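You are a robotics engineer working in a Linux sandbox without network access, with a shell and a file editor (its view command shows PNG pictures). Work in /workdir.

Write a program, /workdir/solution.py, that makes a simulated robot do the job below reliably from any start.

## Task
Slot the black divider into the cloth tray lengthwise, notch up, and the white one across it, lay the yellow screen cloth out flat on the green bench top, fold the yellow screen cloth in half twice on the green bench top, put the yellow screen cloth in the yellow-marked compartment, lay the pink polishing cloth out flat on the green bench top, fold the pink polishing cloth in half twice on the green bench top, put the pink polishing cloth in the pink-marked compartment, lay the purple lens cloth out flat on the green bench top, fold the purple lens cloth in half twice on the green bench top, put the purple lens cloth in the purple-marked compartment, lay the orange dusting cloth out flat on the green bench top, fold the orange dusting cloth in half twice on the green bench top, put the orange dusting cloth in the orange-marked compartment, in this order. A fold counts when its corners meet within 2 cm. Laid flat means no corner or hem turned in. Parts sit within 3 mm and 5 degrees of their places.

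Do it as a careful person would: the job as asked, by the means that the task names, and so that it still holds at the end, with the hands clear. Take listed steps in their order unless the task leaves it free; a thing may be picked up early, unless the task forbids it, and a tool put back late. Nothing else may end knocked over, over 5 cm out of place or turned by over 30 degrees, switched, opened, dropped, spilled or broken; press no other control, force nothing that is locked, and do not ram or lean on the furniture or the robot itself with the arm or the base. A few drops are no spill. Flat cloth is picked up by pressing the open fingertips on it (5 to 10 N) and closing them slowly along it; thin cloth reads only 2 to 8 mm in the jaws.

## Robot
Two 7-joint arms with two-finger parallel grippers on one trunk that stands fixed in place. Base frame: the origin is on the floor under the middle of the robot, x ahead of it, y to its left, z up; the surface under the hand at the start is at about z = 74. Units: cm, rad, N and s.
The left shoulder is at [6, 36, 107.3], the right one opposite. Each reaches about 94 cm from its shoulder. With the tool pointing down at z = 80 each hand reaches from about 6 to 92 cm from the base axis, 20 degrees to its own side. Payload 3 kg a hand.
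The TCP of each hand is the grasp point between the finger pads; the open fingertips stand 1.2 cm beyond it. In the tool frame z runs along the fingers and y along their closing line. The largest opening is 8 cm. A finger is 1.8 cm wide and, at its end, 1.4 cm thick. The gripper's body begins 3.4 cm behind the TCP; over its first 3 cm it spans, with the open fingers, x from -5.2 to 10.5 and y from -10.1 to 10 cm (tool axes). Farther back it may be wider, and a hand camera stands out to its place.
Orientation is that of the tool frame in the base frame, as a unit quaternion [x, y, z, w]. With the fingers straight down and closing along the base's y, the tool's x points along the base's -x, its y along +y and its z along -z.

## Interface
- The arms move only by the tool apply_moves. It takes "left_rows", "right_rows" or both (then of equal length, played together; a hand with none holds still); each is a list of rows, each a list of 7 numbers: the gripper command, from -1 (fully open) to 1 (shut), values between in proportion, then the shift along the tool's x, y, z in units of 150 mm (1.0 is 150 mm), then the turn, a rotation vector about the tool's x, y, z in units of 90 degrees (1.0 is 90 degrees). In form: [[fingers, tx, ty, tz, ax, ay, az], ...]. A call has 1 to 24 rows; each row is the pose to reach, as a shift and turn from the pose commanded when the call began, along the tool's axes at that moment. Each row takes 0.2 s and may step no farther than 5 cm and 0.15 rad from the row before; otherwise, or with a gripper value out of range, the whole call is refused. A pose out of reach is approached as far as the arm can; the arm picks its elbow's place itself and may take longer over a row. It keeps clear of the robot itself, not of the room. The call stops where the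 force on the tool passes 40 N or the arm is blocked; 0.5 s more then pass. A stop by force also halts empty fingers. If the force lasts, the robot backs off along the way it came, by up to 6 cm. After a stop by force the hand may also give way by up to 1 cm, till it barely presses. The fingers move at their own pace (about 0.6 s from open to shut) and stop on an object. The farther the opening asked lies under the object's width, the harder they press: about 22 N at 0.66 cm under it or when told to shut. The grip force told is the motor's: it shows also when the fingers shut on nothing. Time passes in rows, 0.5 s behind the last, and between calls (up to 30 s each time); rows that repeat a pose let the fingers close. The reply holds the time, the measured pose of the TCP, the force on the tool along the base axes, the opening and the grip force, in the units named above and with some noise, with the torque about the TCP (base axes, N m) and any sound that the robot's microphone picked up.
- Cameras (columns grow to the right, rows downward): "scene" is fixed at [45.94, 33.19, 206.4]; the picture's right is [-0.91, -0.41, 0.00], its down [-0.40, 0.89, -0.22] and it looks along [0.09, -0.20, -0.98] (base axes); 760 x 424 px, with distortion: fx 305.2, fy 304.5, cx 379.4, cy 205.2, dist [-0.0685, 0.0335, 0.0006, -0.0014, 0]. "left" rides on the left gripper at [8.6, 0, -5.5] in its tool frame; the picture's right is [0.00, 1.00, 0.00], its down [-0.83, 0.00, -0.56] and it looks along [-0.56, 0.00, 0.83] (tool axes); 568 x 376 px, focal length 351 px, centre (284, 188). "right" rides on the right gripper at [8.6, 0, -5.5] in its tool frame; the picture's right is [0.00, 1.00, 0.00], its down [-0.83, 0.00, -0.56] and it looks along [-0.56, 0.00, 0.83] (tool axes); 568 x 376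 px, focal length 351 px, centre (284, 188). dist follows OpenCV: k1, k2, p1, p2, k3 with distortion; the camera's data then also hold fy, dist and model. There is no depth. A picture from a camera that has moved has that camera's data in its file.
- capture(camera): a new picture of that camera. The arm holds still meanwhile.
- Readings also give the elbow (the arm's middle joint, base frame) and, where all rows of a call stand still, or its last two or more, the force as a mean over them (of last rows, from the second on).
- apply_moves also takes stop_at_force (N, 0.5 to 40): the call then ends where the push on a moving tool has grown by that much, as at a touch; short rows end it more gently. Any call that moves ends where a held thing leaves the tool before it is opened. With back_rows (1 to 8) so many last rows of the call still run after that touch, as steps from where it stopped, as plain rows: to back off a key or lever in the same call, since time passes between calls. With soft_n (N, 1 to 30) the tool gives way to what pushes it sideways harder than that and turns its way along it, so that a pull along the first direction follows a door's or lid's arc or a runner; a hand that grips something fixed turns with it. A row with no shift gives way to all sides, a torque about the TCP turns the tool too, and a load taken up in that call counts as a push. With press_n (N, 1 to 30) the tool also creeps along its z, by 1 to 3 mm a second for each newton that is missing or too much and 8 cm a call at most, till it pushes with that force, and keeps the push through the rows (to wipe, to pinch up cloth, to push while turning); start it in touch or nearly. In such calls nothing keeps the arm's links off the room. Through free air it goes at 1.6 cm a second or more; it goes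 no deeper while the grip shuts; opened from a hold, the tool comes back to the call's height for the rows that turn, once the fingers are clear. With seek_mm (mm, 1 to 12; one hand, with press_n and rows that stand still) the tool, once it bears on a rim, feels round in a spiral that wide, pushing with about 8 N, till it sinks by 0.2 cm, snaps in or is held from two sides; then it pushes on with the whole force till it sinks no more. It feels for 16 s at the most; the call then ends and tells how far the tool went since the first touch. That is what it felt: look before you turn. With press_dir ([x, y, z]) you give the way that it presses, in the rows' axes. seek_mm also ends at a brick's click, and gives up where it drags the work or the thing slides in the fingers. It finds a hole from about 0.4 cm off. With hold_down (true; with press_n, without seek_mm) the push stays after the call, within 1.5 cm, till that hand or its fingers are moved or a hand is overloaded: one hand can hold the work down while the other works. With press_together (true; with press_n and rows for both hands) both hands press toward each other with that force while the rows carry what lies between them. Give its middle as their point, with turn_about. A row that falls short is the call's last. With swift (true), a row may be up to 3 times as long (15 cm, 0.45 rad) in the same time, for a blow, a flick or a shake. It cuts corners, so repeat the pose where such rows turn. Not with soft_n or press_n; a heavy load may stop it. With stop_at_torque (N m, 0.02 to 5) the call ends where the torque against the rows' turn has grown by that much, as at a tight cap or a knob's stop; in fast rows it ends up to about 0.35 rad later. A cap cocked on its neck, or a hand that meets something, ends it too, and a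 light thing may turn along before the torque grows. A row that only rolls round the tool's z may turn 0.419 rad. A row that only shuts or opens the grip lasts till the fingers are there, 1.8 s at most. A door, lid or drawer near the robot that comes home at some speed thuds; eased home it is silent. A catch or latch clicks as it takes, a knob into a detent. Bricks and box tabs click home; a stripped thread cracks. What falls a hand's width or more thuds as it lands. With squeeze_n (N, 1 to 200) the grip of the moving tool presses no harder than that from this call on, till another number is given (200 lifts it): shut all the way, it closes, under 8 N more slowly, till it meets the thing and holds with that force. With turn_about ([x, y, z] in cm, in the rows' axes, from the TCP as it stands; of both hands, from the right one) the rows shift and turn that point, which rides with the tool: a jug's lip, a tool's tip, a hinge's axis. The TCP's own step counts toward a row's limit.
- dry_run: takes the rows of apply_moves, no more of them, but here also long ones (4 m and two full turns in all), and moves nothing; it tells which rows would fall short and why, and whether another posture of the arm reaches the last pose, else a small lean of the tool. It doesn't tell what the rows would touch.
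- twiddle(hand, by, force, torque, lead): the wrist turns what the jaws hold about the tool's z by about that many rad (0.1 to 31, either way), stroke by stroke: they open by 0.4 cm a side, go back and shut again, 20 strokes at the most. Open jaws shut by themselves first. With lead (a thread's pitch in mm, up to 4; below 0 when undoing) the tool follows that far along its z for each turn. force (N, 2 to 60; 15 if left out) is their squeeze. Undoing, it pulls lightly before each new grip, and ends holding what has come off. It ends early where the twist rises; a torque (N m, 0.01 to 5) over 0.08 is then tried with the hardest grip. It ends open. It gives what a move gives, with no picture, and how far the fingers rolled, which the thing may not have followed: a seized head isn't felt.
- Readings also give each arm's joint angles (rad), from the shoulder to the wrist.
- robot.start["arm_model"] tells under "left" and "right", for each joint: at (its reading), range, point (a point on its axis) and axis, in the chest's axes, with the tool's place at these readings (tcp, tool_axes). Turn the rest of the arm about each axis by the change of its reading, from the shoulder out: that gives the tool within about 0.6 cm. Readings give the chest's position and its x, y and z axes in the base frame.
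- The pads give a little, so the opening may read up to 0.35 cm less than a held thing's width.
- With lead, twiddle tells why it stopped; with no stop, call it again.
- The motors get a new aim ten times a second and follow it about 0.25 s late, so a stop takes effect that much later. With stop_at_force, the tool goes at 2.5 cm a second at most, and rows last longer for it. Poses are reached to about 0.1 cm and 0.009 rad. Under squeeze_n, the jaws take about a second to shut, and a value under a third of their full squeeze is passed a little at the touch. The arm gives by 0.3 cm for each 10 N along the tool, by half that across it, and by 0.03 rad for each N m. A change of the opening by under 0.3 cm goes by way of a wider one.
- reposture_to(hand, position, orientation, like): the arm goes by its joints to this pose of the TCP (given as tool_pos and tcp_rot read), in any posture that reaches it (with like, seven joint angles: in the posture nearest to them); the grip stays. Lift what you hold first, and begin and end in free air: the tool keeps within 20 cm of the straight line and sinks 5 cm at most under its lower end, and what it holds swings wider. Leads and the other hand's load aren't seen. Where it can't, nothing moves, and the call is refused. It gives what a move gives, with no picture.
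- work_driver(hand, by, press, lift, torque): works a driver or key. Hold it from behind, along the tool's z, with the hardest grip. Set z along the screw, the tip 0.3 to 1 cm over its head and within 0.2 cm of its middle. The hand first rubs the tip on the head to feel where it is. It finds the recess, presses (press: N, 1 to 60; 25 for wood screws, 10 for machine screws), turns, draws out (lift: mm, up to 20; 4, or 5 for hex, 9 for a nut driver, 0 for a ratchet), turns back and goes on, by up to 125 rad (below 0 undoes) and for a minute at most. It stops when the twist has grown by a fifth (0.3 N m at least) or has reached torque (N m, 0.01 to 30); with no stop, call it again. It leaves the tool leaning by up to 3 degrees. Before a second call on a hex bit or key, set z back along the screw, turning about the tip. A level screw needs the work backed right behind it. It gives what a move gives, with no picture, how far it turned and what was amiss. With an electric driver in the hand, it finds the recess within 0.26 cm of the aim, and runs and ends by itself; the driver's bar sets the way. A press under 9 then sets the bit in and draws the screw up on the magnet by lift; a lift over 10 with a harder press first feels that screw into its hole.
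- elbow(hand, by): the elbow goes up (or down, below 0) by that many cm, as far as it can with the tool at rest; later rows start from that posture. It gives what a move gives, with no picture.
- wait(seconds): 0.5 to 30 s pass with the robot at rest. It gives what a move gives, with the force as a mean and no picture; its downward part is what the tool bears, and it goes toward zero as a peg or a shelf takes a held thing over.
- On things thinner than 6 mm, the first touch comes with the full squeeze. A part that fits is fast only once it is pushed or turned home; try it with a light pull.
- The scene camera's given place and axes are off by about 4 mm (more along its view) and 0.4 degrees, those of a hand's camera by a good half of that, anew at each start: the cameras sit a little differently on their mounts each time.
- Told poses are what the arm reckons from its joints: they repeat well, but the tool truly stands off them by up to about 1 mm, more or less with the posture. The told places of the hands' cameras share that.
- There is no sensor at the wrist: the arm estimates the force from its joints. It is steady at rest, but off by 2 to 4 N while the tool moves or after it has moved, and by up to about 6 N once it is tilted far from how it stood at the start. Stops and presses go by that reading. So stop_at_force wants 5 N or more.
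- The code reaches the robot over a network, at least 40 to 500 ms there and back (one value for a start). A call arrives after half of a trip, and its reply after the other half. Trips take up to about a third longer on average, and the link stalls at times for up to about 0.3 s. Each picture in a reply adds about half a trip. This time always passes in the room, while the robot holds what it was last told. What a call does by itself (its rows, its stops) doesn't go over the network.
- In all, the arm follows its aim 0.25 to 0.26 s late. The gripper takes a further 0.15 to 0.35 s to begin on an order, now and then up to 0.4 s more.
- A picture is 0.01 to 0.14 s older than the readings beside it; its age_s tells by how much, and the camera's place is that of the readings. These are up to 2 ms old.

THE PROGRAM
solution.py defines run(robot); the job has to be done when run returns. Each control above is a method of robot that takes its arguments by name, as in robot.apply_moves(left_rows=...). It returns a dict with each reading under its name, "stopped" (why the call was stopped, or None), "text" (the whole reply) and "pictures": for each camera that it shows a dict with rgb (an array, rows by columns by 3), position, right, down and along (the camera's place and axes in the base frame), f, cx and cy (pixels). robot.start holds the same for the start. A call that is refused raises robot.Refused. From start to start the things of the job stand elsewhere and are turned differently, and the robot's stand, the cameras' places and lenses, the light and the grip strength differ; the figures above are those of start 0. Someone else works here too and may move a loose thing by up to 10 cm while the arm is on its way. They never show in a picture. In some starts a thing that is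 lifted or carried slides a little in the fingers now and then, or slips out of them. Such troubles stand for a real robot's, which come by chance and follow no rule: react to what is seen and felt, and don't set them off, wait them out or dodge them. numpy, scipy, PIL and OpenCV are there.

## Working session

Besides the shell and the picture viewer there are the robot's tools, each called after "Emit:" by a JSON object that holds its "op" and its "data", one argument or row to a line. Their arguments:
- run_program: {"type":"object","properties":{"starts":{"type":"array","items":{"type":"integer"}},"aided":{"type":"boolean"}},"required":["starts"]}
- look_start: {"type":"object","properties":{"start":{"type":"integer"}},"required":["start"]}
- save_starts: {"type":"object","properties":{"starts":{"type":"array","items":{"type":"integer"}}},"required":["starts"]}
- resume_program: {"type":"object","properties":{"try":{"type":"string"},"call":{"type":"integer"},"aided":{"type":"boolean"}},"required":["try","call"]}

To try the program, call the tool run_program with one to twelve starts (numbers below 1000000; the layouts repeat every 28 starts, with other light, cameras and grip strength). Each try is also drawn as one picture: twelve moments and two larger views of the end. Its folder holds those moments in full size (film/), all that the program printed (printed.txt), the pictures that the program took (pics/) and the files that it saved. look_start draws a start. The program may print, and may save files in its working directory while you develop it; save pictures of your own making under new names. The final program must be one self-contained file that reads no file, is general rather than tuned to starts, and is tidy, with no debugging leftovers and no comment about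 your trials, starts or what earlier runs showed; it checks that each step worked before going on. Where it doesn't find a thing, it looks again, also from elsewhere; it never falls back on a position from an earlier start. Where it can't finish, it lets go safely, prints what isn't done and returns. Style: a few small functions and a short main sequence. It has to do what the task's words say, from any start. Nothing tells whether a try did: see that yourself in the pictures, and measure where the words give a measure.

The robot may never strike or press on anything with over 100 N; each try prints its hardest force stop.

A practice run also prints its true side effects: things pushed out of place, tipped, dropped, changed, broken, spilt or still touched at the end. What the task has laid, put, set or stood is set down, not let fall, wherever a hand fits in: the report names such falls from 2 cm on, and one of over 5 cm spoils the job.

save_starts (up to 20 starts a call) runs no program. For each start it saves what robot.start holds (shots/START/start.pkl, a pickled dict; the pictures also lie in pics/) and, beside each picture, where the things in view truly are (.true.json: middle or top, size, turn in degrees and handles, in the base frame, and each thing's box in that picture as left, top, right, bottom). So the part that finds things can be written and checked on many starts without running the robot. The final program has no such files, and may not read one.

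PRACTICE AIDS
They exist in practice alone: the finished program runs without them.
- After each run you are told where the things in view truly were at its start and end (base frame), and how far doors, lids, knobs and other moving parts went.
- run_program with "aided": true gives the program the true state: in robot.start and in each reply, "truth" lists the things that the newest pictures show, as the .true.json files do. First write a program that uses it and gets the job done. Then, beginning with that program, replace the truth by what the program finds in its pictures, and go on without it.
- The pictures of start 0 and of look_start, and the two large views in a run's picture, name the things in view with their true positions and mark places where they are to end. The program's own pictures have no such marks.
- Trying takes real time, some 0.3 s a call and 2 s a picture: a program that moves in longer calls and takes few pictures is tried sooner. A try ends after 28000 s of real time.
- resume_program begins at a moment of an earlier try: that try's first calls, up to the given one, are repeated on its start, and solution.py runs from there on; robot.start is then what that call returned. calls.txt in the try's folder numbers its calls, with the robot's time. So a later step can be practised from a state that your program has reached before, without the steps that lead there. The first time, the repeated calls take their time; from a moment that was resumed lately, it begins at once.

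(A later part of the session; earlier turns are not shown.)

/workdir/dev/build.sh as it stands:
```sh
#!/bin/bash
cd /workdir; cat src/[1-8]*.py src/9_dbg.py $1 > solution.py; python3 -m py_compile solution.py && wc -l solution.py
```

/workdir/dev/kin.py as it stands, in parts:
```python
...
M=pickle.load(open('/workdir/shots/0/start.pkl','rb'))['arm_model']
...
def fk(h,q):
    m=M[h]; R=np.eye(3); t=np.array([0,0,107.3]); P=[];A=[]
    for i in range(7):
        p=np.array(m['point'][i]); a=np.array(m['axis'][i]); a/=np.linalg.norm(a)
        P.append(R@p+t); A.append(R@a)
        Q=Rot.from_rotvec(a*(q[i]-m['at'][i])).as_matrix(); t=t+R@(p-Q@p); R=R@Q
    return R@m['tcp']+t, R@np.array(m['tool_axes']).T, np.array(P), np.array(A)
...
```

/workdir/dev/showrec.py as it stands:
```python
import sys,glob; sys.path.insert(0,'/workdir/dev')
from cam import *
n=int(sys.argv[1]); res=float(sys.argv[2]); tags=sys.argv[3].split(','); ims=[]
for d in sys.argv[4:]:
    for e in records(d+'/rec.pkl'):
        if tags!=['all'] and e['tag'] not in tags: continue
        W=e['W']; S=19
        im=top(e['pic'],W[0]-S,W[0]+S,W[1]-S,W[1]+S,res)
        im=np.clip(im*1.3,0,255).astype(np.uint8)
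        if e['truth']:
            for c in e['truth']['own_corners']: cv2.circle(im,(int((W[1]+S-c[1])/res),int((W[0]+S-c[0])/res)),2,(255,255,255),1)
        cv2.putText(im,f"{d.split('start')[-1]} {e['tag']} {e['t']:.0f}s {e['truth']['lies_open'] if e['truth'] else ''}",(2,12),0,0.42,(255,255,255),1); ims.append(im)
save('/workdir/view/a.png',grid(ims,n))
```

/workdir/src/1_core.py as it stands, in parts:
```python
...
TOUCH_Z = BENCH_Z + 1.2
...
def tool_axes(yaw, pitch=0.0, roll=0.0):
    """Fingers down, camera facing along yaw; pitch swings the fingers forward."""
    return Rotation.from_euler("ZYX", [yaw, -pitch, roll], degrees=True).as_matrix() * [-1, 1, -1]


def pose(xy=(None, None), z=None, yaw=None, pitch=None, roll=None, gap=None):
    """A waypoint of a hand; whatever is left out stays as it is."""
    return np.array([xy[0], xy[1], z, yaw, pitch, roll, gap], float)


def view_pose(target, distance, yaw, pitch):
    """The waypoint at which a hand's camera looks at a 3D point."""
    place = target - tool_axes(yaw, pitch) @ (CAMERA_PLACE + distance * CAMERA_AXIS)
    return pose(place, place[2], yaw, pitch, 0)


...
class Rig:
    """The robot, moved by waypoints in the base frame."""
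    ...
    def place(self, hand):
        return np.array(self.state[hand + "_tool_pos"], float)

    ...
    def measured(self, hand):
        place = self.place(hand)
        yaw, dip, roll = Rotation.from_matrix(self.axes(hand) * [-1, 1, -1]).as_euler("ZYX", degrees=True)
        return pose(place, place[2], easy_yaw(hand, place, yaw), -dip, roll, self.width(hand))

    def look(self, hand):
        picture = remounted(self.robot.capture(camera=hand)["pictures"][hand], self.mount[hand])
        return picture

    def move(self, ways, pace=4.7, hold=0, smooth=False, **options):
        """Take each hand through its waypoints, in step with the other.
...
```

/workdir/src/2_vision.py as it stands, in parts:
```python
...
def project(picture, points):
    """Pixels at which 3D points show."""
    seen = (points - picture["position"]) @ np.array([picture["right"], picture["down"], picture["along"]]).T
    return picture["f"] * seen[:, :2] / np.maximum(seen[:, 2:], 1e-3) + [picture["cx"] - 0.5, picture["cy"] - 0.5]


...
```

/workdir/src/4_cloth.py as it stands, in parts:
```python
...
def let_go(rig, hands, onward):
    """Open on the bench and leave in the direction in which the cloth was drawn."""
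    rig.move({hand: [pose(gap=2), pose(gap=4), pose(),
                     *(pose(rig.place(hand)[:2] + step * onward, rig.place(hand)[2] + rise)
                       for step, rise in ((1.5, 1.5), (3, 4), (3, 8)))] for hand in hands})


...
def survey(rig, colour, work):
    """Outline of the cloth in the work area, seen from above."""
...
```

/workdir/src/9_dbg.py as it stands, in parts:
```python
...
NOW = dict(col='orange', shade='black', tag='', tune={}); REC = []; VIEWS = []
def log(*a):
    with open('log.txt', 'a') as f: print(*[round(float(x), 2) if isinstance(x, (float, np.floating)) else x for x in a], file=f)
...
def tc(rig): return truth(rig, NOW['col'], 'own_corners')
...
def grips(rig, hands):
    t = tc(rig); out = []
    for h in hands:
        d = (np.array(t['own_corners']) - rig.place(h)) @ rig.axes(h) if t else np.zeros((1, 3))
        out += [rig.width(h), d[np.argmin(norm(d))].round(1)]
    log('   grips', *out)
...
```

View /workdir/runs/013_start38/film.png

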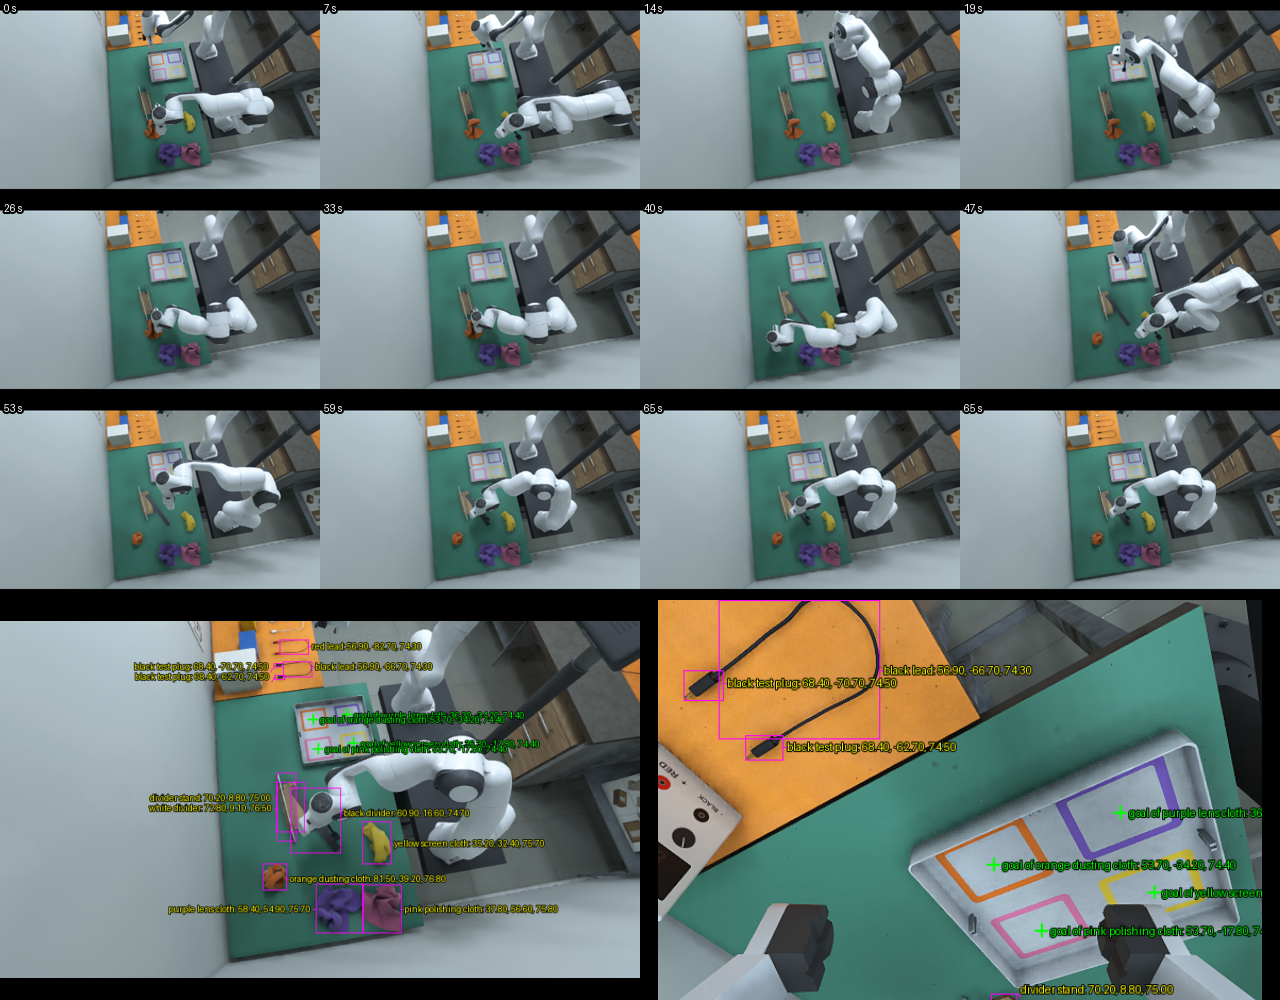

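View /workdir/runs/013_start32/film.png

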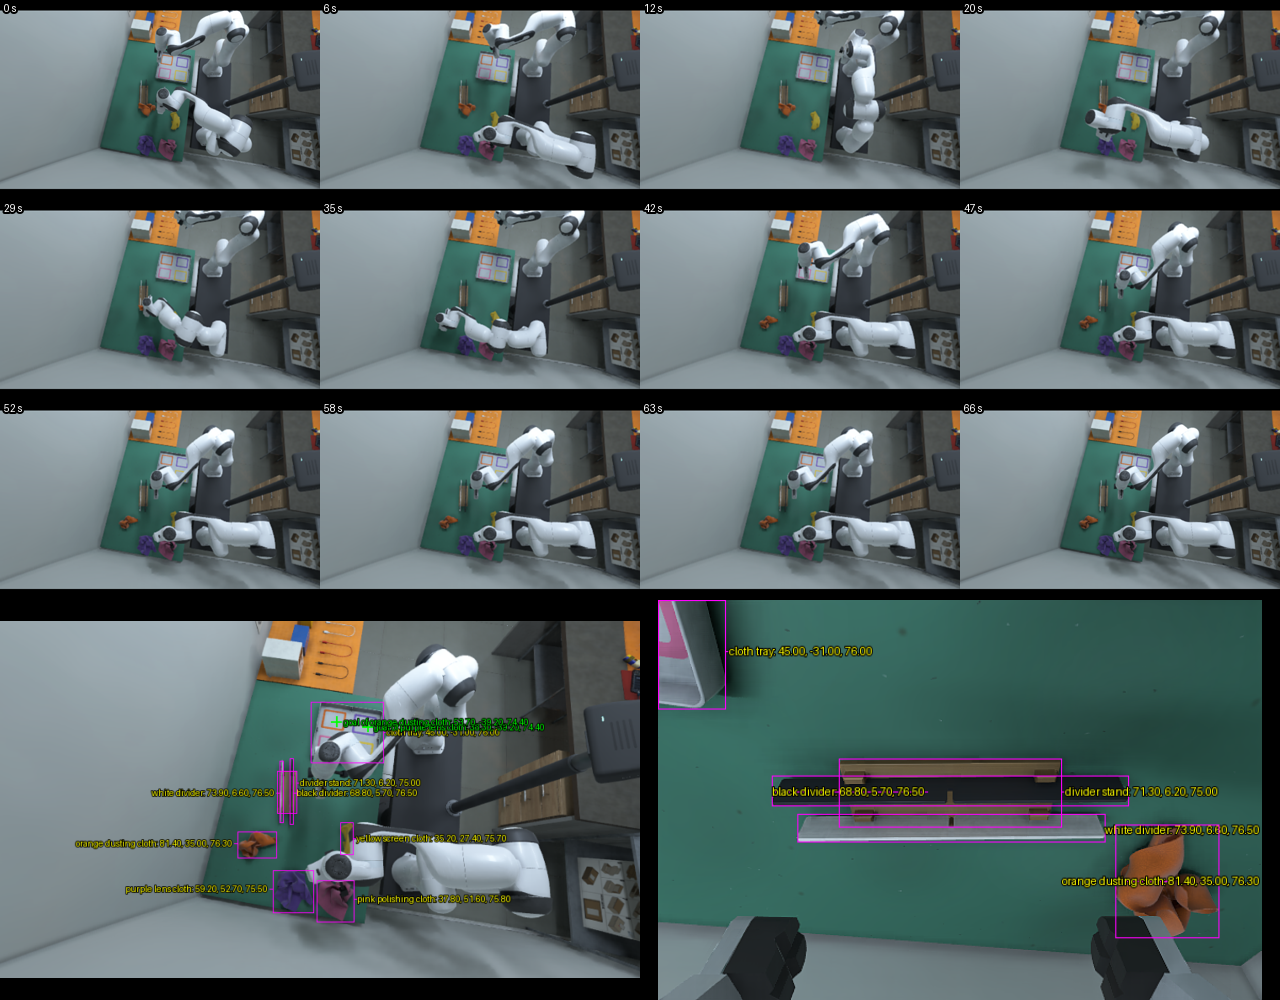

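View /workdir/runs/013_start49/film.png

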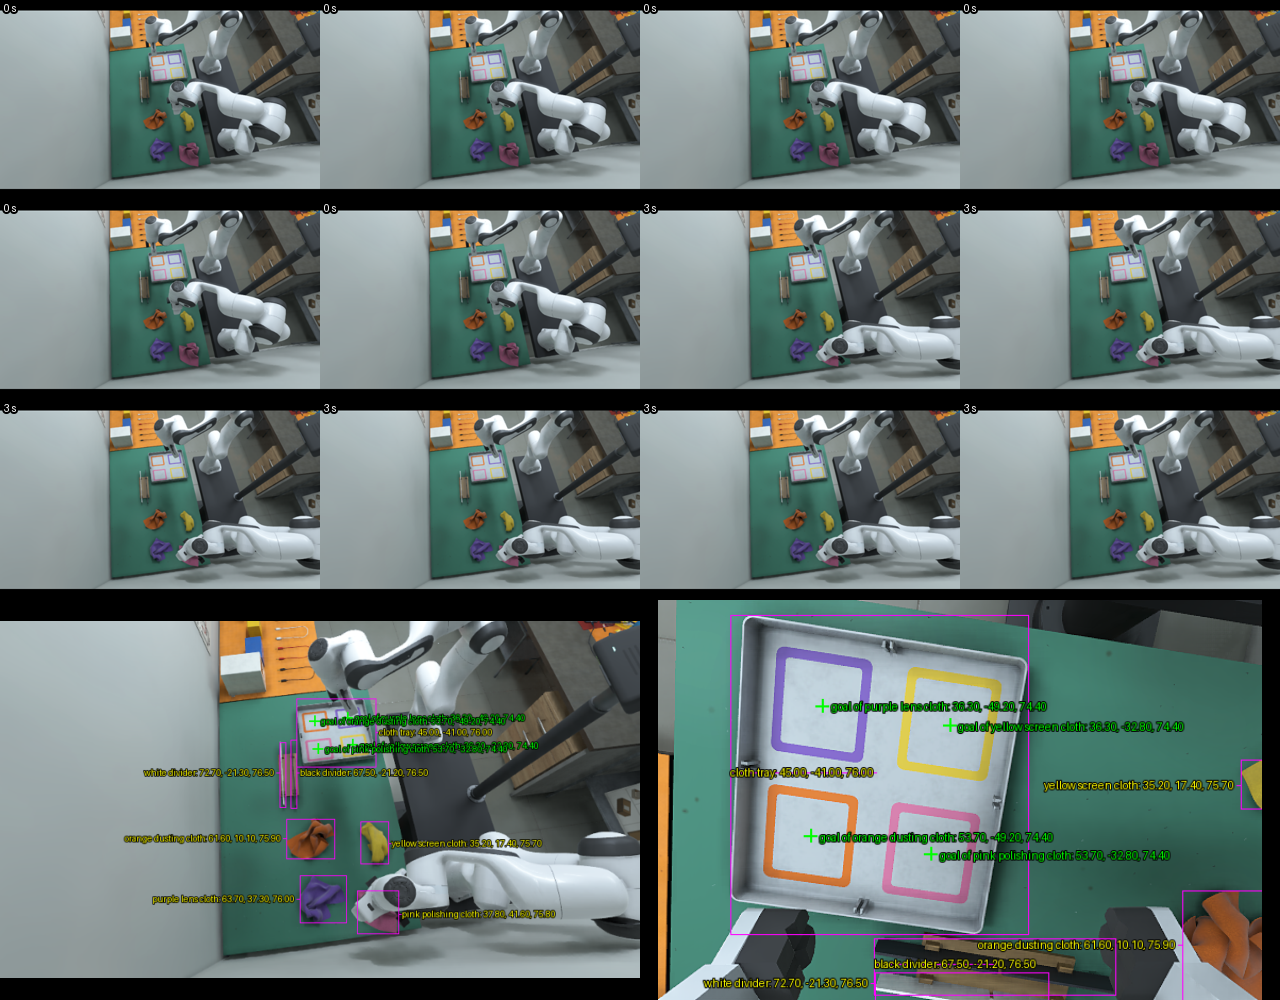

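```bash
cd /workdir && head -12 runs/013_start35/trace.txt | cut -c1-330; echo; sed -n 8,22p runs/013_start38/trace.txt | cut -c1-330; ls runs/013_start49/film runs/013_start38/pics | head -40; python3 - <<'E'
import sys; sys.path.insert(0,'dev')
import kin, numpy as np
np.set_printoptions(precision=1,suppress=True)
print(kin.fk('left',[0.38,-0.55,-0.41,2.6,-0.23,1.06,-0.9])[2])
print(kin.M['left']['range'])
E
```

```text
2.2 r [ 42.64 -30.41 114.78   8.89 -24.68  -0.17   8.01] F[ 2.2 -0.4 -1.6] q[ 0.   -0.3   0.14  2.15  0.02  1.72 -0.04] l [ 44.01  38.   106.05 -60.16   0.47  -0.13   8.01] F[-1.1 -0.6  0.3] q[ 0.37 -0.55 -0.4   2.6  -0.23  1.06 -0.92] {} 
3.9 r [ 42.82 -42.55 116.88  43.26 -25.24   0.32   8.01] F[ 2.1  1.2 -1.7] q[-0.   -0.39 -0.01  2.2  -0.3   1.66 -0.74] l [ 43.98  37.97 105.92 -59.85  -0.35  -0.07   8.01] F[ 0.  -0.7  0.3] q[ 0.37 -0.54 -0.4   2.6  -0.23  1.07 -0.9 ] {} 
5.9 r [ 43.89 -40.63 106.86  -7.68 -25.11  -0.18   8.01] F[ 2.5  1.9 -1.2] q[-0.11 -0.22 -0.01  2.28 -0.    1.52  0.01] l [ 43.97  38.04 106.01 -59.85  -0.35  -0.07   8.01] F[-0.7 -0.4  1.9] q[ 0.37 -0.55 -0.4   2.6  -0.23  1.07 -0.9 ] {} 
8.0 r [ 43.37 -38.54 116.79 -56.63 -24.83   0.54   8.01] F[ 0.7  0.7 -2.4] q[-0.21 -0.39 -0.02  2.21  0.29  1.64  0.73] l [ 43.99  38.01 106.01 -59.84  -0.02   0.26   8.01] F[-1.9  0.1  2.4] q[ 0.37 -0.55 -0.4   2.6  -0.24  1.06 -0.9 ] {} 
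12.0 l [ 22.35 -26.71 108.33 -18.69   7.29   0.15   8.01] F[-0.5 -0.3  0.1] q[ 0.8   0.31  0.62  1.71 -0.32  1.14  1.19] r [ 43.97 -58.71 106.64  53.49  -1.64   0.06   8.01] F[ 1.   0.2 -1. ] q[-0.09 -0.34 -0.42  2.41 -0.18  1.05 -1.32] {} 
13.9 l [ 36.35 -23.97 101.07 -63.37   8.34   0.03   8.01] F[-1.3 -0.5  1.5] q[ 0.56  0.42  0.62  1.78 -0.31  0.89  0.19] r [ 43.99 -60.02 106.03  59.85  -0.03   0.41   8.01] F[ 1.   0.4 -2.4] q[-0.07 -0.31 -0.47  2.4  -0.16  1.04 -1.48] {} 
15.9 l [  54.99  -17.09  108.3  -113.2     8.43   -0.34    8.01] F[-2.  -0.5  2.5] q[ 0.29  0.64  0.72  1.29 -0.28  1.28 -1.01] r [ 44.   -59.99 106.01  59.85  -0.26   0.02   8.01] F[ 0.3  1.  -1.5] q[-0.07 -0.31 -0.46  2.4  -0.17  1.03 -1.48] {} 
19.7 l [ 52.69  25.74 118.98  -9.34 -24.94   0.29   8.01] F[-0.8  0.5  1.6] q[-0.11  0.04  0.32  1.67  0.01  1.87  0.06] r [ 44.05 -59.95 106.01  60.36   0.35  -0.07   8.01] F[ 0.2 -0.6 -0.5] q[-0.07 -0.32 -0.47  2.4  -0.16  1.02 -1.49] {} 
23.3 l [60.9   9.63 76.09 -0.23  0.34  0.23  5.98] F[-0.2 -1.3  1.4] q[ 0.18  0.71  0.25  1.94 -0.34  0.53  0.67] {} 
26.3 l [60.94  9.7  75.24  0.23 -0.23  0.    2.81] F[ 0.1 -0.2  1.8] q[ 0.18  0.73  0.25  1.93 -0.34  0.52  0.67] {'press_n': 6} stopped in row 7 (left hand): the force on the tool passed its limit at 40 N (the readings are from after the stop); the commanded pose is now the measured one
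27.9 l [60.93  9.69 75.27  0.23 -0.23  0.    0.44] F[ 0.3 -0.3  0.9] q[ 0.18  0.73  0.25  1.93 -0.34  0.52  0.67] {} 
30.4 l [ 57.28   7.97 105.96   0.23  -0.23   0.     0.44] F[-0.8 -1.4  1.5] q[ 0.11  0.13  0.41  1.94 -0.06  1.08  0.55] {} 

22.4 l [ 53.02  40.75 118.97  -9.56 -24.95   0.35   8.01] F[0.1 1.6 1.2] q[-0.62  0.01  0.57  1.71 -0.1   1.85 -0.23] r [ 44.03 -59.97 106.    60.    -0.06  -0.1    8.01] F[-0.1 -1.  -1.3] q[ 0.04 -0.34 -0.57  2.4  -0.21  1.03 -1.45] {} 
25.7 l [62.37 27.07 76.11 -0.46 -0.34 -0.    6.  ] F[-0.7  1.2 -0.5] q[-0.31  0.68  0.43  2.07 -0.57  0.51  0.54] {} 
32.9 l [62.64 27.29 75.19  0.23 -0.    0.    2.79] F[-0.5  0.7  1.2] q[-0.3   0.7   0.41  2.06 -0.58  0.49  0.55] {'press_n': 6} stopped in row 7 (left hand): the force on the tool passed its limit at 40 N (the readings are from after the stop); the commanded pose is now the measured one
34.3 l [62.64 27.3  75.2   0.11 -0.    0.    1.09] F[-0.2  0.8 -0.2] q[-0.3   0.7   0.41  2.06 -0.58  0.49  0.55] {} 
36.9 l [ 59.15  25.12 106.01   0.23  -0.11   0.     1.05] F[-0.2  1.4 -0.7] q[-0.49 -0.    0.69  2.1   0.    1.04  0.2 ] {} 
40.5 l [80.12 39.2  80.05  0.11 -0.    0.    1.05] F[-1.   0.3 -1.2] q[-0.36  1.02  0.45  1.29 -0.47  0.94  0.18] {} 
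43.1 l [ 69.98  39.19 103.94   0.57   0.11  -0.     8.01] F[ 0.1  2.  -1.7] q[-0.6   0.36  0.63  1.74 -0.24  1.11  0.11] {} 
46.7 r [ 52.48  -9.72 111.76  12.75  -5.32  -0.1    8.01] F[-0.7 -0.9 -0.6] q[ 0.32 -0.02  0.19  1.95  0.03  1.3   0.27] l [ 43.93  38.04 106.02 -60.1    0.2    0.11   8.01] F[-1.3  1.   0.3] q[-0.58 -0.58  0.49  2.6   0.3   1.08 -1.35] {} 
48.6 r [52.66  9.46 99.68 26.49 -0.09  0.14  8.01] F[-0.1 -0.5 -1.1] q[ 0.5   0.4   0.3   1.74 -0.13  1.02  0.39] {} 
53.1 l [ 50.67  17.88 113.56 -10.14 -14.56   0.32   8.01] F[0.3 0.9 0. ] q[-0.89 -0.23  1.17  1.95  0.22  1.54  0.02] r [ 44.07 -59.85 105.88  59.9   -0.16  -0.04   8.01] F[ 1.2 -0.7  0.8] q[-0.08 -0.31 -0.46  2.41 -0.16  1.02 -1.48] {} 
55.1 l [52.14 12.81 99.71 26.35 -0.08 -0.33  8.01] F[-1.2 -0.1 -0.6] q[-1.12 -0.31  1.55  2.26  0.4   0.92  0.64] {} 
58.9 l [ 58.47  20.13  80.27 -63.34   0.06  -0.1    2.99] F[-1.2  1.  -1. ] q[-2.15 -0.6   2.49  2.17  0.68  0.58 -1.28] {} 
61.6 l [ 58.64  20.07  77.14 -63.34   0.06  -0.1    2.99] F[ 0.6  0.8 -1. ] q[-2.2  -0.68  2.55  2.14  0.75  0.55 -1.32] {'stop_at_force': 8} 
63.1 l [ 58.55  20.08  77.03 -63.34  -0.44   0.27   0.  ] F[ 0.4 -0.1 -0.5] q[-2.19 -0.68  2.54  2.14  0.75  0.54 -1.31] {} 
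64.6 l [ 58.53  20.06  84.9  -63.34  -0.04  -0.16   0.  ] F[-0.2  1.1 -0.9] q[-2.08 -0.5   2.39  2.2   0.58  0.65 -1.21] {} 
runs/013_start38/pics:
000_left.json
000_left.png
000_right.json
000_right.png
000_scene.json
000_scene.png
002_right.json
002_right.png
004_right.json
004_right.png
007_right.json
007_right.png
009_right.json
009_right.png
012_left.json
012_left.png
014_left.json
014_left.png
017_left.json
017_left.png
019_left.json
019_left.png
031_right.json
031_right.png
033_right.json
033_right.png
036_left.json
036_left.png
038_left.json
038_left.png

runs/013_start49/film:
00_0s.png
01_0s.png
02_0s.png
03_0s.png
04_0s.png
05_0s.png
06_3s.png
[[  6.   36.  107.3]
 [  6.   36.  107.3]
 [ -9.3  42.1 134.2]
 [ -2.1  42.8 138.2]
 [ 35.3  39.4 126.6]
 [ 35.3  39.4 126.6]
 [ 44.   38.1 116. ]]
[[-2.86234, 2.86234], [-1.72788, 1.72788], [-2.86234, 2.86234], [0.10472, 3.03687], [-2.86234, 2.86234], [-0.57596, 3.12414], [-3.64774, 2.07694]]
```

```bash
cd /workdir && python3 dev/showrec.py 4 0.12 all runs/013_start35 runs/013_start50; sed -n 60,100p runs/013_start50/log.txt
```

```text
  hem flaw 1.8 [48.06 29.7 ] [38.59  7.62]
   pinch 6.0s [(0.0, 75.49), (0.26, 75.42)]
   corners pinched [[57.8, -3.0, 74.1], [39.5, 8.9, 75.5], [47.6, 29.6, 74.0], [45.0, 12.8, 74.1]]
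   grips 0.0 [ 1.9 -1.9  3.7] 0.26 [ 0.1 -0.  -0.1]
  MISHAP the cloth is not in the fingers
 survey yellow lay t 249.9 area 402 (0.66, 76.3) [ 8.2 17.3 20.3 22.9 23.6 34.5]
   corners survey [[57.8, -3.0, 74.1], [37.7, 9.3, 75.5], [47.5, 29.9, 74.1], [45.0, 12.8, 74.1]]
  hem flaw 1.2 [47.72 30.06] [37.47  8.19]
   pinch 9.1s [(0.36, 75.84), (0.26, 75.42)]
   corners pinched [[56.0, -3.3, 74.1], [38.3, 9.2, 75.6], [48.0, 29.8, 74.4], [45.0, 12.8, 74.1]]
   grips 0.19 [1.4 0.1 1.2] 0.26 [ 0.1 -0.  -0.1]
   grips 0.19 [1.5 0.  1.2] 0.24 [ 0.3  0.  -0.2]
   corners hanging [[29.6, -1.8, 80.7], [32.0, 2.7, 103.4], [32.1, 25.6, 101.7], [29.6, 21.3, 78.1]]
MISHAP the cloth does not lie flat
   pinch 6.6s [(0.22, 75.37)]
   grips 0.22 [ 7.4  2.6 13.3]
  hang left t 312.3 low -16.7 margin 0.31
   aim turn -98 corner [ 1.5  0.6 -0.8] drops [13.5 14.4 15.6 16.7]
   grips 0.19 [ 1.6 -0.1 -0.9]
   grips 0.19 [ 1.5 -0.1 -0.9]
  hang right t 346.4 low -30.8 margin 0.4
   aim turn 39 corner [-6.6  1.8 -3.6] drops [-0.9 18.9 21.4 31.5]
   grips 0.19 [-6.5  2.  -3.2]
   grips 0.19 [5.3 1.  6.5] 0.19 [ 1.4 -0.  -0.9]
   corners hanging [[39.6, -9.9, 100.2], [30.4, 9.0, 88.4], [28.2, 20.8, 92.2], [35.7, 0.3, 80.7]]
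 survey yellow lay t 369.1 area 375 (0.62, 76.5) [12.2 13.3 22.3 24.  25.1 34.2]
   corners survey [[63.1, -0.9, 74.8], [44.5, 14.2, 75.6], [43.9, 27.4, 74.1], [41.1, 2.5, 74.4]]
  hem flaw 2.2 [44.26 27.64] [41.33  2.66]
   pinch 5.1s [(0.19, 75.47), (0.0, 75.44)]
   corners pinched [[61.8, -1.6, 75.3], [44.3, 14.3, 75.5], [44.6, 27.1, 74.0], [42.0, 3.8, 74.1]]
   grips 0.19 [ 1.1 -0.   1.3] 0.0 [0.1 1.3 3. ]
  MISHAP the cloth is not in the fingers
 survey yellow lay t 382.5 area 378 (0.62, 76.3) [10.4 13.1 21.3 23.1 23.8 34.3]
   corners survey [[61.8, -1.7, 75.3], [44.2, 14.3, 75.6], [43.5, 27.3, 74.1], [41.4, 4.3, 74.9]]
  hem flaw 14.8 [62.59 -1.83] [52.1 26.1]
MISHAP the cloth does not lie flat
```

View /workdir/view/a.png

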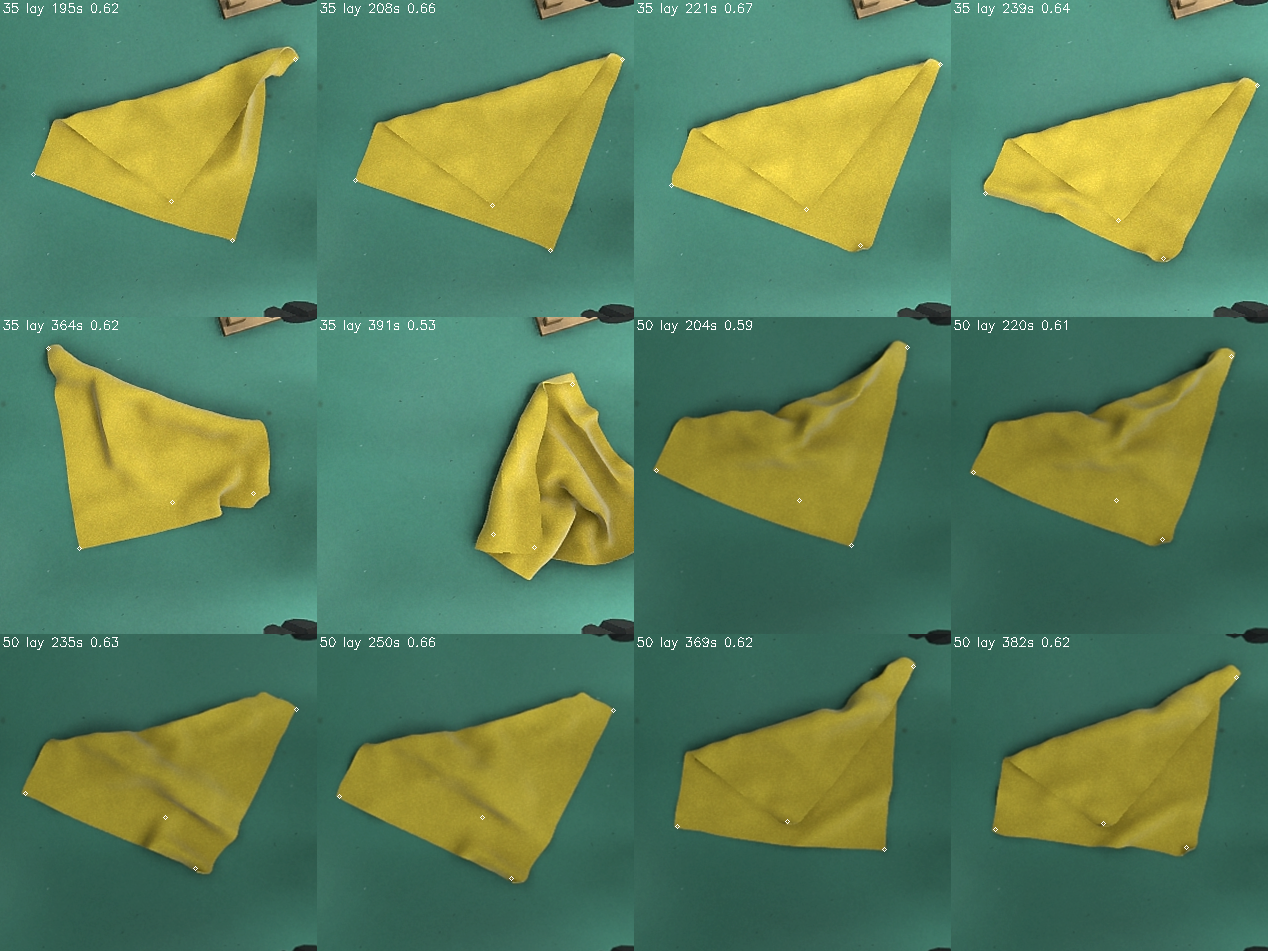

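```bash
cd /workdir && awk '$2>255 && $2<285' runs/013_start50/calls.txt; awk '$1>255 && $1<285' runs/013_start50/trace.txt | cut -c1-250
```

```text
115 262.1 s apply_moves
116 263.2 s apply_moves
117 265.7 s apply_moves
118 268.7 s apply_moves
119 273.0 s apply_moves
120 275.2 s apply_moves
121 276.9 s apply_moves
122 280.7 s apply_moves
123 280.9 s capture
124 284.6 s apply_moves
262.1 l [  47.51   28.59   75.84 -114.81    6.8     0.42    0.36] F[-1.6  0.5  8.6] q[-0.03  0.4   0.19  2.58  0.22  0.2  -2.08] r [38.36  9.43 75.42 64.96  6.65 -0.02  0.26] F[-0.8  0.8  3. ] q[ 0.62  0.63  0.27  2.19 -0.5   0.25  0.17] {'press_n': 
263.2 l [  48.1    28.28   77.78 -115.3     7.22    0.04    0.19] F[-1.9 -1.1 -0.9] q[-0.03  0.34  0.19  2.58  0.21  0.27 -2.07] r [39.26  8.83 77.87 64.98  7.04 -0.27  0.26] F[-0.8  0.5 -2. ] q[ 0.56  0.57  0.31  2.22 -0.48  0.28  0.13] {} 
265.7 l [  57.43   23.84  105.02 -115.18    6.81   -0.39    0.19] F[-1.1 -0.4 -0.6] q[-0.   -0.02  0.2   2.14  0.13  1.06 -1.88] r [ 48.33   4.5  105.05  64.7    7.06   0.01   0.26] F[-0.2  0.  -0.9] q[ 0.19  0.09  0.57  2.06 -0.    0.89 -0.37] {} 
268.7 l [ 32.05  24.29 103.08 -90.1    7.22   0.25   0.19] F[-1.2  0.7  0.5] q[ 0.12 -0.9   0.25  2.92  0.35  1.09 -1.46] r [ 32.04   2.97 103.27  89.83   7.37   0.09   0.24] F[-0.4  0.9  0.4] q[ 0.35 -0.29  0.6   2.46  0.32  0.84 -0.83] {} 
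273.0 l [ 58.88  24.41  76.15 -89.83   6.81  -0.17   0.19] F[-5.2  0.5  6.3] q[ 0.02  0.57  0.17  2.22  0.08  0.34 -1.48] r [58.99  2.85 75.89 90.16  6.65 -0.01  0.26] F[-1.2  0.4 -1.4] q[ 0.3   0.82  0.32  1.79 -0.27  0.51 -0.82] {} 
275.2 l [ 61.91  24.38  83.96 -89.84   7.13  -0.01   3.98] F[-2.  -0.6  1. ] q[-0.01  0.43  0.2   2.16  0.08  0.54 -1.47] r [61.95  2.84 84.01 90.07  7.22  0.24  3.96] F[-0.2  0.6 -0.1] q[ 0.25  0.71  0.38  1.73 -0.22  0.68 -0.88] {} 
276.9 l [ 61.85  24.43  89.96 -90.24   7.22  -0.07   7.99] F[-0.9 -1.  -1.1] q[-0.03  0.3   0.21  2.16  0.1   0.66 -1.48] r [61.96  2.85 89.94 89.68  6.65 -0.14  7.97] F[-0.7  1.5 -1.9] q[ 0.23  0.61  0.41  1.74 -0.18  0.78 -0.87] {} 
280.7 l [ 53.04  35.94 118.85  -9.58 -24.83   0.24   7.99] F[-0.1  0.2  1.7] q[-0.02  0.01  0.05  1.72 -0.07  1.85 -0.14] r [ 44.18 -60.11 105.67  60.1    0.26  -0.02   7.97] F[-0.7 -1.3 -1.3] q[-0.5  -0.27 -0.06  2.4  -0.01  1.01 -1.6 ] {} 
284.6 l [47.89 13.72 76.1  -0.46 -0.12  0.34  6.  ] F[-2.   0.7  0.7] q[ 0.32  0.46  0.13  2.43 -0.24  0.26  0.66] {} 
```

```bash
cd /workdir && cat > dev/m2.py <<'E'
def shot(rig, hand, name, at):
    p = rig.look(hand); u, v = project(p, np.array([at]))[0].astype(int)
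    im = cv2.getRectSubPix(p['rgb'], (240, 130), (float(u), float(v)))[::-1, ::-1]
    cv2.imwrite(f'x_{name}.png', np.ascontiguousarray(im[:, :, ::-1]))
def run(robot):
    rig = Rig(robot); NOW['col'] = 'yellow'; work = np.array([48, 13.])
    try:
        survey(rig, 'yellow', work)
        trials = [('A', 1, -1, 0.8, 4.5, 0, 0, 0), ('B', -1, -1, -0.7, 5, 3, 1, 0), ('C', 1, 1, 0.7, 4, 0, 1, 0), ('D', -1, 1, -0.7, 4, 4, 1, 0)]
        for name, sx, sy, outer, gap, roll, fixed, pn in trials:
            C = np.array(tc(rig)['own_corners'])[:, :2]; c = C[np.argmax(C @ [sx, sy])]
            inward = np.array([-sx, 0.]); spot = c + [0, -sy * 1.5] + inward * (outer + gap / 2)
            axes = tool_axes(-90, 0, 1); sign = np.sign(axes[2, 1] * axes[0, 1] * inward[0])
            z = TOUCH_Z + (0.14 if outer > 0 else (gap / 2 + 1) * np.sin(np.radians(roll))) - 0.25
            at = np.append(spot, 75.5)
            rig.move({'left': [pose(spot, 84, -90, 0, sign * roll, gap), pose(z=z + 0.8)], 'right': [pose(z=95), view_pose(at, 22, 90, 40)]})
            rig.move({'left': [pose(z=z)]}, pace=0.3, hold=2)
            log(name, 'down', rig.measured('left'), rig.state['left_force']); shot(rig, 'right', name + '0', at)
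            for k, share in enumerate((0.66, 0.33, 0)):
                rig.aim['left'][:6] = rig.measured('left')[:6]; g0 = rig.aim['left'][6]; p0 = rig.place('left')[:2]
                try: rig.move({'left': [pose(p0 + fixed * inward * (g0 - g) / 2, gap=g) for g in np.linspace(g0, gap * share, 5)[1:]]})
                except Mishap as m: log('  stop', m)
                log('  ', rig.state['t'], rig.measured('left'), rig.state['left_force']); shot(rig, 'right', name + str(k + 1), at)
            p0 = rig.place('left')[:2]
            try: rig.move({'left': [pose(p0 + inward, TOUCH_Z + 3, roll=0, gap=0)]}, pace=2)
            except Mishap as m: log('  stop', m)
            grips(rig, ['left']); shot(rig, 'right', name + '4', at + [0, 0, 1])
            rig.move({'left': [pose(p0, TOUCH_Z + .6)]}, pace=2)
            let_go(rig, ['left'], -inward)
        survey(rig, 'yellow', work)
    except Exception:
        log(traceback.format_exc())
E
bash dev/build.sh dev/m2.py
```

```text
916 solution.py
```

Emit:
{"op": "resume_program", "data": {
  "try": "013_start50",
  "call": 121,
  "aided": true
}}

```text
start 50: the program ran to its end; ended at 347 s after 56 calls; force stops 1, the hardest at 42 N; side effects: none; picture: runs/014_start50/film.png
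truly, at the start (base frame, cm): black divider middle [69.1, -6.8, 76.5], turned -100.0 degrees; white divider middle [74.2, -7.7, 76.5], turned -100.0 degrees; yellow screen cloth middle [35.2, 27.4, 75.7], its own corners [[38.9, 26.5, 74.1], [34.3, 35.1, 74.1], [31.3, 21.8, 74.6], [36.6, 16.1, 74.2]], 22% lying open; green bench top top [63.0, 2.5, 74.0], turned 90.0 degrees; yellow-marked compartment top [36.3, -22.8, 74.4], turned -90.0 degrees; pink polishing cloth middle [37.8, 51.6, 75.8], its own corners [[39.9, 44.9, 74.1], [32.3, 53.0, 74.1], [33.4, 63.5, 74.1], [42.4, 48.2, 74.2]], 38% lying open; pink-marked compartment top [53.7, -22.8, 74.4], turned -90.0 degrees; purple lens cloth middle [60.9, 49.3, 75.3], its own corners [[62.4, 53.9, 74.1], [57.9, 59.3, 74.1], [47.7, 52.9, 74.8], [59.2, 43.7, 74.1]], 42% lying open; purple-marked compartment top [36.3, -39.2, 74.4], turned -90.0 degrees; orange dusting cloth middle [66.6, 24.5, 75.9], its own corners [[62.3, 18.2, 75.2], [57.8, 25.1, 74.1], [61.3, 23.1, 77.9], [78.6, 26.3, 74.1]], 26% lying open; orange-marked compartment top [53.7, -39.2, 74.4], turned -90.0 degrees; cloth tray middle [45.0, -31.0, 76.0], turned -90.0 degrees; divider stand middle [71.6, -7.3, 75.0], turned -100.0 degrees
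truly, at the end (base frame, cm): black divider middle [45.1, -30.9, 76.1], turned 180.0 degrees; white divider middle [45.1, -30.9, 76.1], turned -90.0 degrees; yellow screen cloth middle [49.3, 11.8, 74.6], its own corners [[40.9, -2.1, 74.1], [59.5, 2.3, 74.1], [55.6, 25.4, 74.1], [37.4, 20.9, 75.5]], 80% lying open; green bench top top [63.0, 2.5, 74.0], turned 90.0 degrees; yellow-marked compartment top [36.4, -22.7, 74.4], turned -90.0 degrees; pink polishing cloth middle [37.8, 51.6, 75.8], its own corners [[39.9, 44.9, 74.1], [32.3, 53.0, 74.1], [33.4, 63.5, 74.1], [42.4, 48.2, 74.2]], 38% lying open; pink-marked compartment top [53.8, -22.7, 74.4], turned -90.0 degrees; purple lens cloth middle [60.9, 49.3, 75.3], its own corners [[62.4, 53.9, 74.1], [57.9, 59.3, 74.1], [47.7, 52.9, 74.8], [59.2, 43.7, 74.1]], 42% lying open; orange dusting cloth middle [82.4, 34.6, 76.3], its own corners [[77.9, 30.0, 75.0], [72.8, 35.2, 74.1], [77.1, 35.2, 79.5], [92.5, 36.5, 74.1]], 21% lying open; cloth tray middle [45.1, -30.9, 76.0], turned -90.0 degrees; divider stand middle [71.7, -7.3, 75.0], turned -100.0 degrees
```

```bash
cd /workdir && cat runs/014_start50/log.txt; python3 dev/mont.py view/b.png 5 1 runs/014_start50/x_*.png; python3 dev/showrec.py 4 0.1 all runs/014_start50; cat dev/mont.py
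```

```text
 survey yellow  t 279.1 area 622 (0.99, 75.6) [23.8 24.3 24.7 24.9 33.7 35.3]
   corners survey [[37.6, -1.6, 74.1], [61.6, 2.2, 74.4], [59.8, 25.9, 74.1], [35.3, 23.2, 74.6]]
A down [ 58.58   3.72  75.39 -90.    -0.     0.16   4.49] [-3.4, 3.1, 7.1]
   287.6 [ 58.63   3.68  75.39 -90.08   0.24   0.41   2.86] [-1.1, 0.7, 6.2]
   290.1 [ 58.63   3.67  75.39 -90.16  -0.     0.32   1.32] [-3.0, 0.8, 7.3]
   293.1 [ 58.7    3.64  75.39 -90.16   0.16   0.49   0.24] [-1.0, -0.4, 5.8]
   grips 0.24 [-2.6  0.8  2.7]
B down [ 41.12  -0.96  75.4  -90.16   0.08   2.67   4.99] [-4.4, 2.5, 10.0]
   304.4 [ 41.85  -1.    75.38 -90.     0.16   2.92   3.07] [-7.5, -0.5, 6.6]
   306.6 [ 42.94  -0.93  75.34 -90.    -0.     3.08   1.66] [-3.8, 0.0, 6.8]
   308.3 [ 43.62  -0.95  75.36 -90.    -0.     3.24   0.29] [-6.9, -0.9, 8.7]
   grips 0.29 [-1.1 -0.   1.2]
C down [ 57.45  23.89  75.4  -90.    -0.    -0.16   3.98] [-3.9, -0.5, 7.2]
   320.2 [ 56.92  23.92  75.39 -90.     0.16   0.32   2.62] [2.8, 0.1, 6.8]
   322.4 [ 56.21  23.95  75.39 -89.92   0.24   0.08   1.15] [0.1, 1.6, 8.4]
   324.6 [ 55.67  23.89  75.4  -90.     0.24   0.08   0.26] [1.4, 0.0, 3.6]
   grips 0.26 [1.6 0.4 2.8]
   !! 327.2 {'left': 0.6760917097554126} 
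   !! 329.2 {'left': 0.6633249580710733} 
D down [ 37.5   19.07  75.45 -90.17   0.24   3.81   3.89] [0.6, 0.3, 16.2]
   !! 335.6 {'left': 0.7028513356322261} 
   335.6 [ 37.48  19.09  75.39 -90.32  -0.17   3.24   2.83] [-15.7, 1.5, 16.7]
   !! 337.0 {'left': 0.18027756377319237} stopped in row 3 (left hand): the force on the tool passed its limit at 42 N (the readings are from 
  stop stopped in row 3 (left hand): the force on the tool passed its limit at 42 N (the readings are from after the stop); the commanded pose is now the measured one
   337.0 [ 37.99  19.01  75.45 -90.01   0.32   3.73   0.72] [-1.9, -0.3, 2.0]
   338.7 [ 38.66  19.05  75.39 -90.1    0.48   3.57   0.17] [-1.7, 0.4, 0.5]
   grips 0.17 [1.  0.1 0.5]
 survey yellow  t 346.9 area 496 (0.8, 77.0) [18.8 19.1 23.3 23.4 28.9 31.2]
   corners survey [[40.9, -2.1, 74.1], [59.5, 2.3, 74.1], [55.6, 25.4, 74.1], [37.4, 20.9, 75.5]]
import sys,glob; sys.path.insert(0,'/workdir/dev')
from cam import *
import os
out=sys.argv[1]; n=int(sys.argv[2]); sc=float(sys.argv[3])
ims=[]
for f in sys.argv[4:]:
    im=cv2.imread(f)[:,:,::-1].copy(); im=cv2.resize(im,None,fx=sc,fy=sc,interpolation=cv2.INTER_CUBIC if sc>1 else cv2.INTER_AREA)
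    cv2.putText(im,os.path.basename(f)[:-4],(3,14),0,0.5,(255,255,0),1); ims.append(im)
save(out,grid(ims,n))
```

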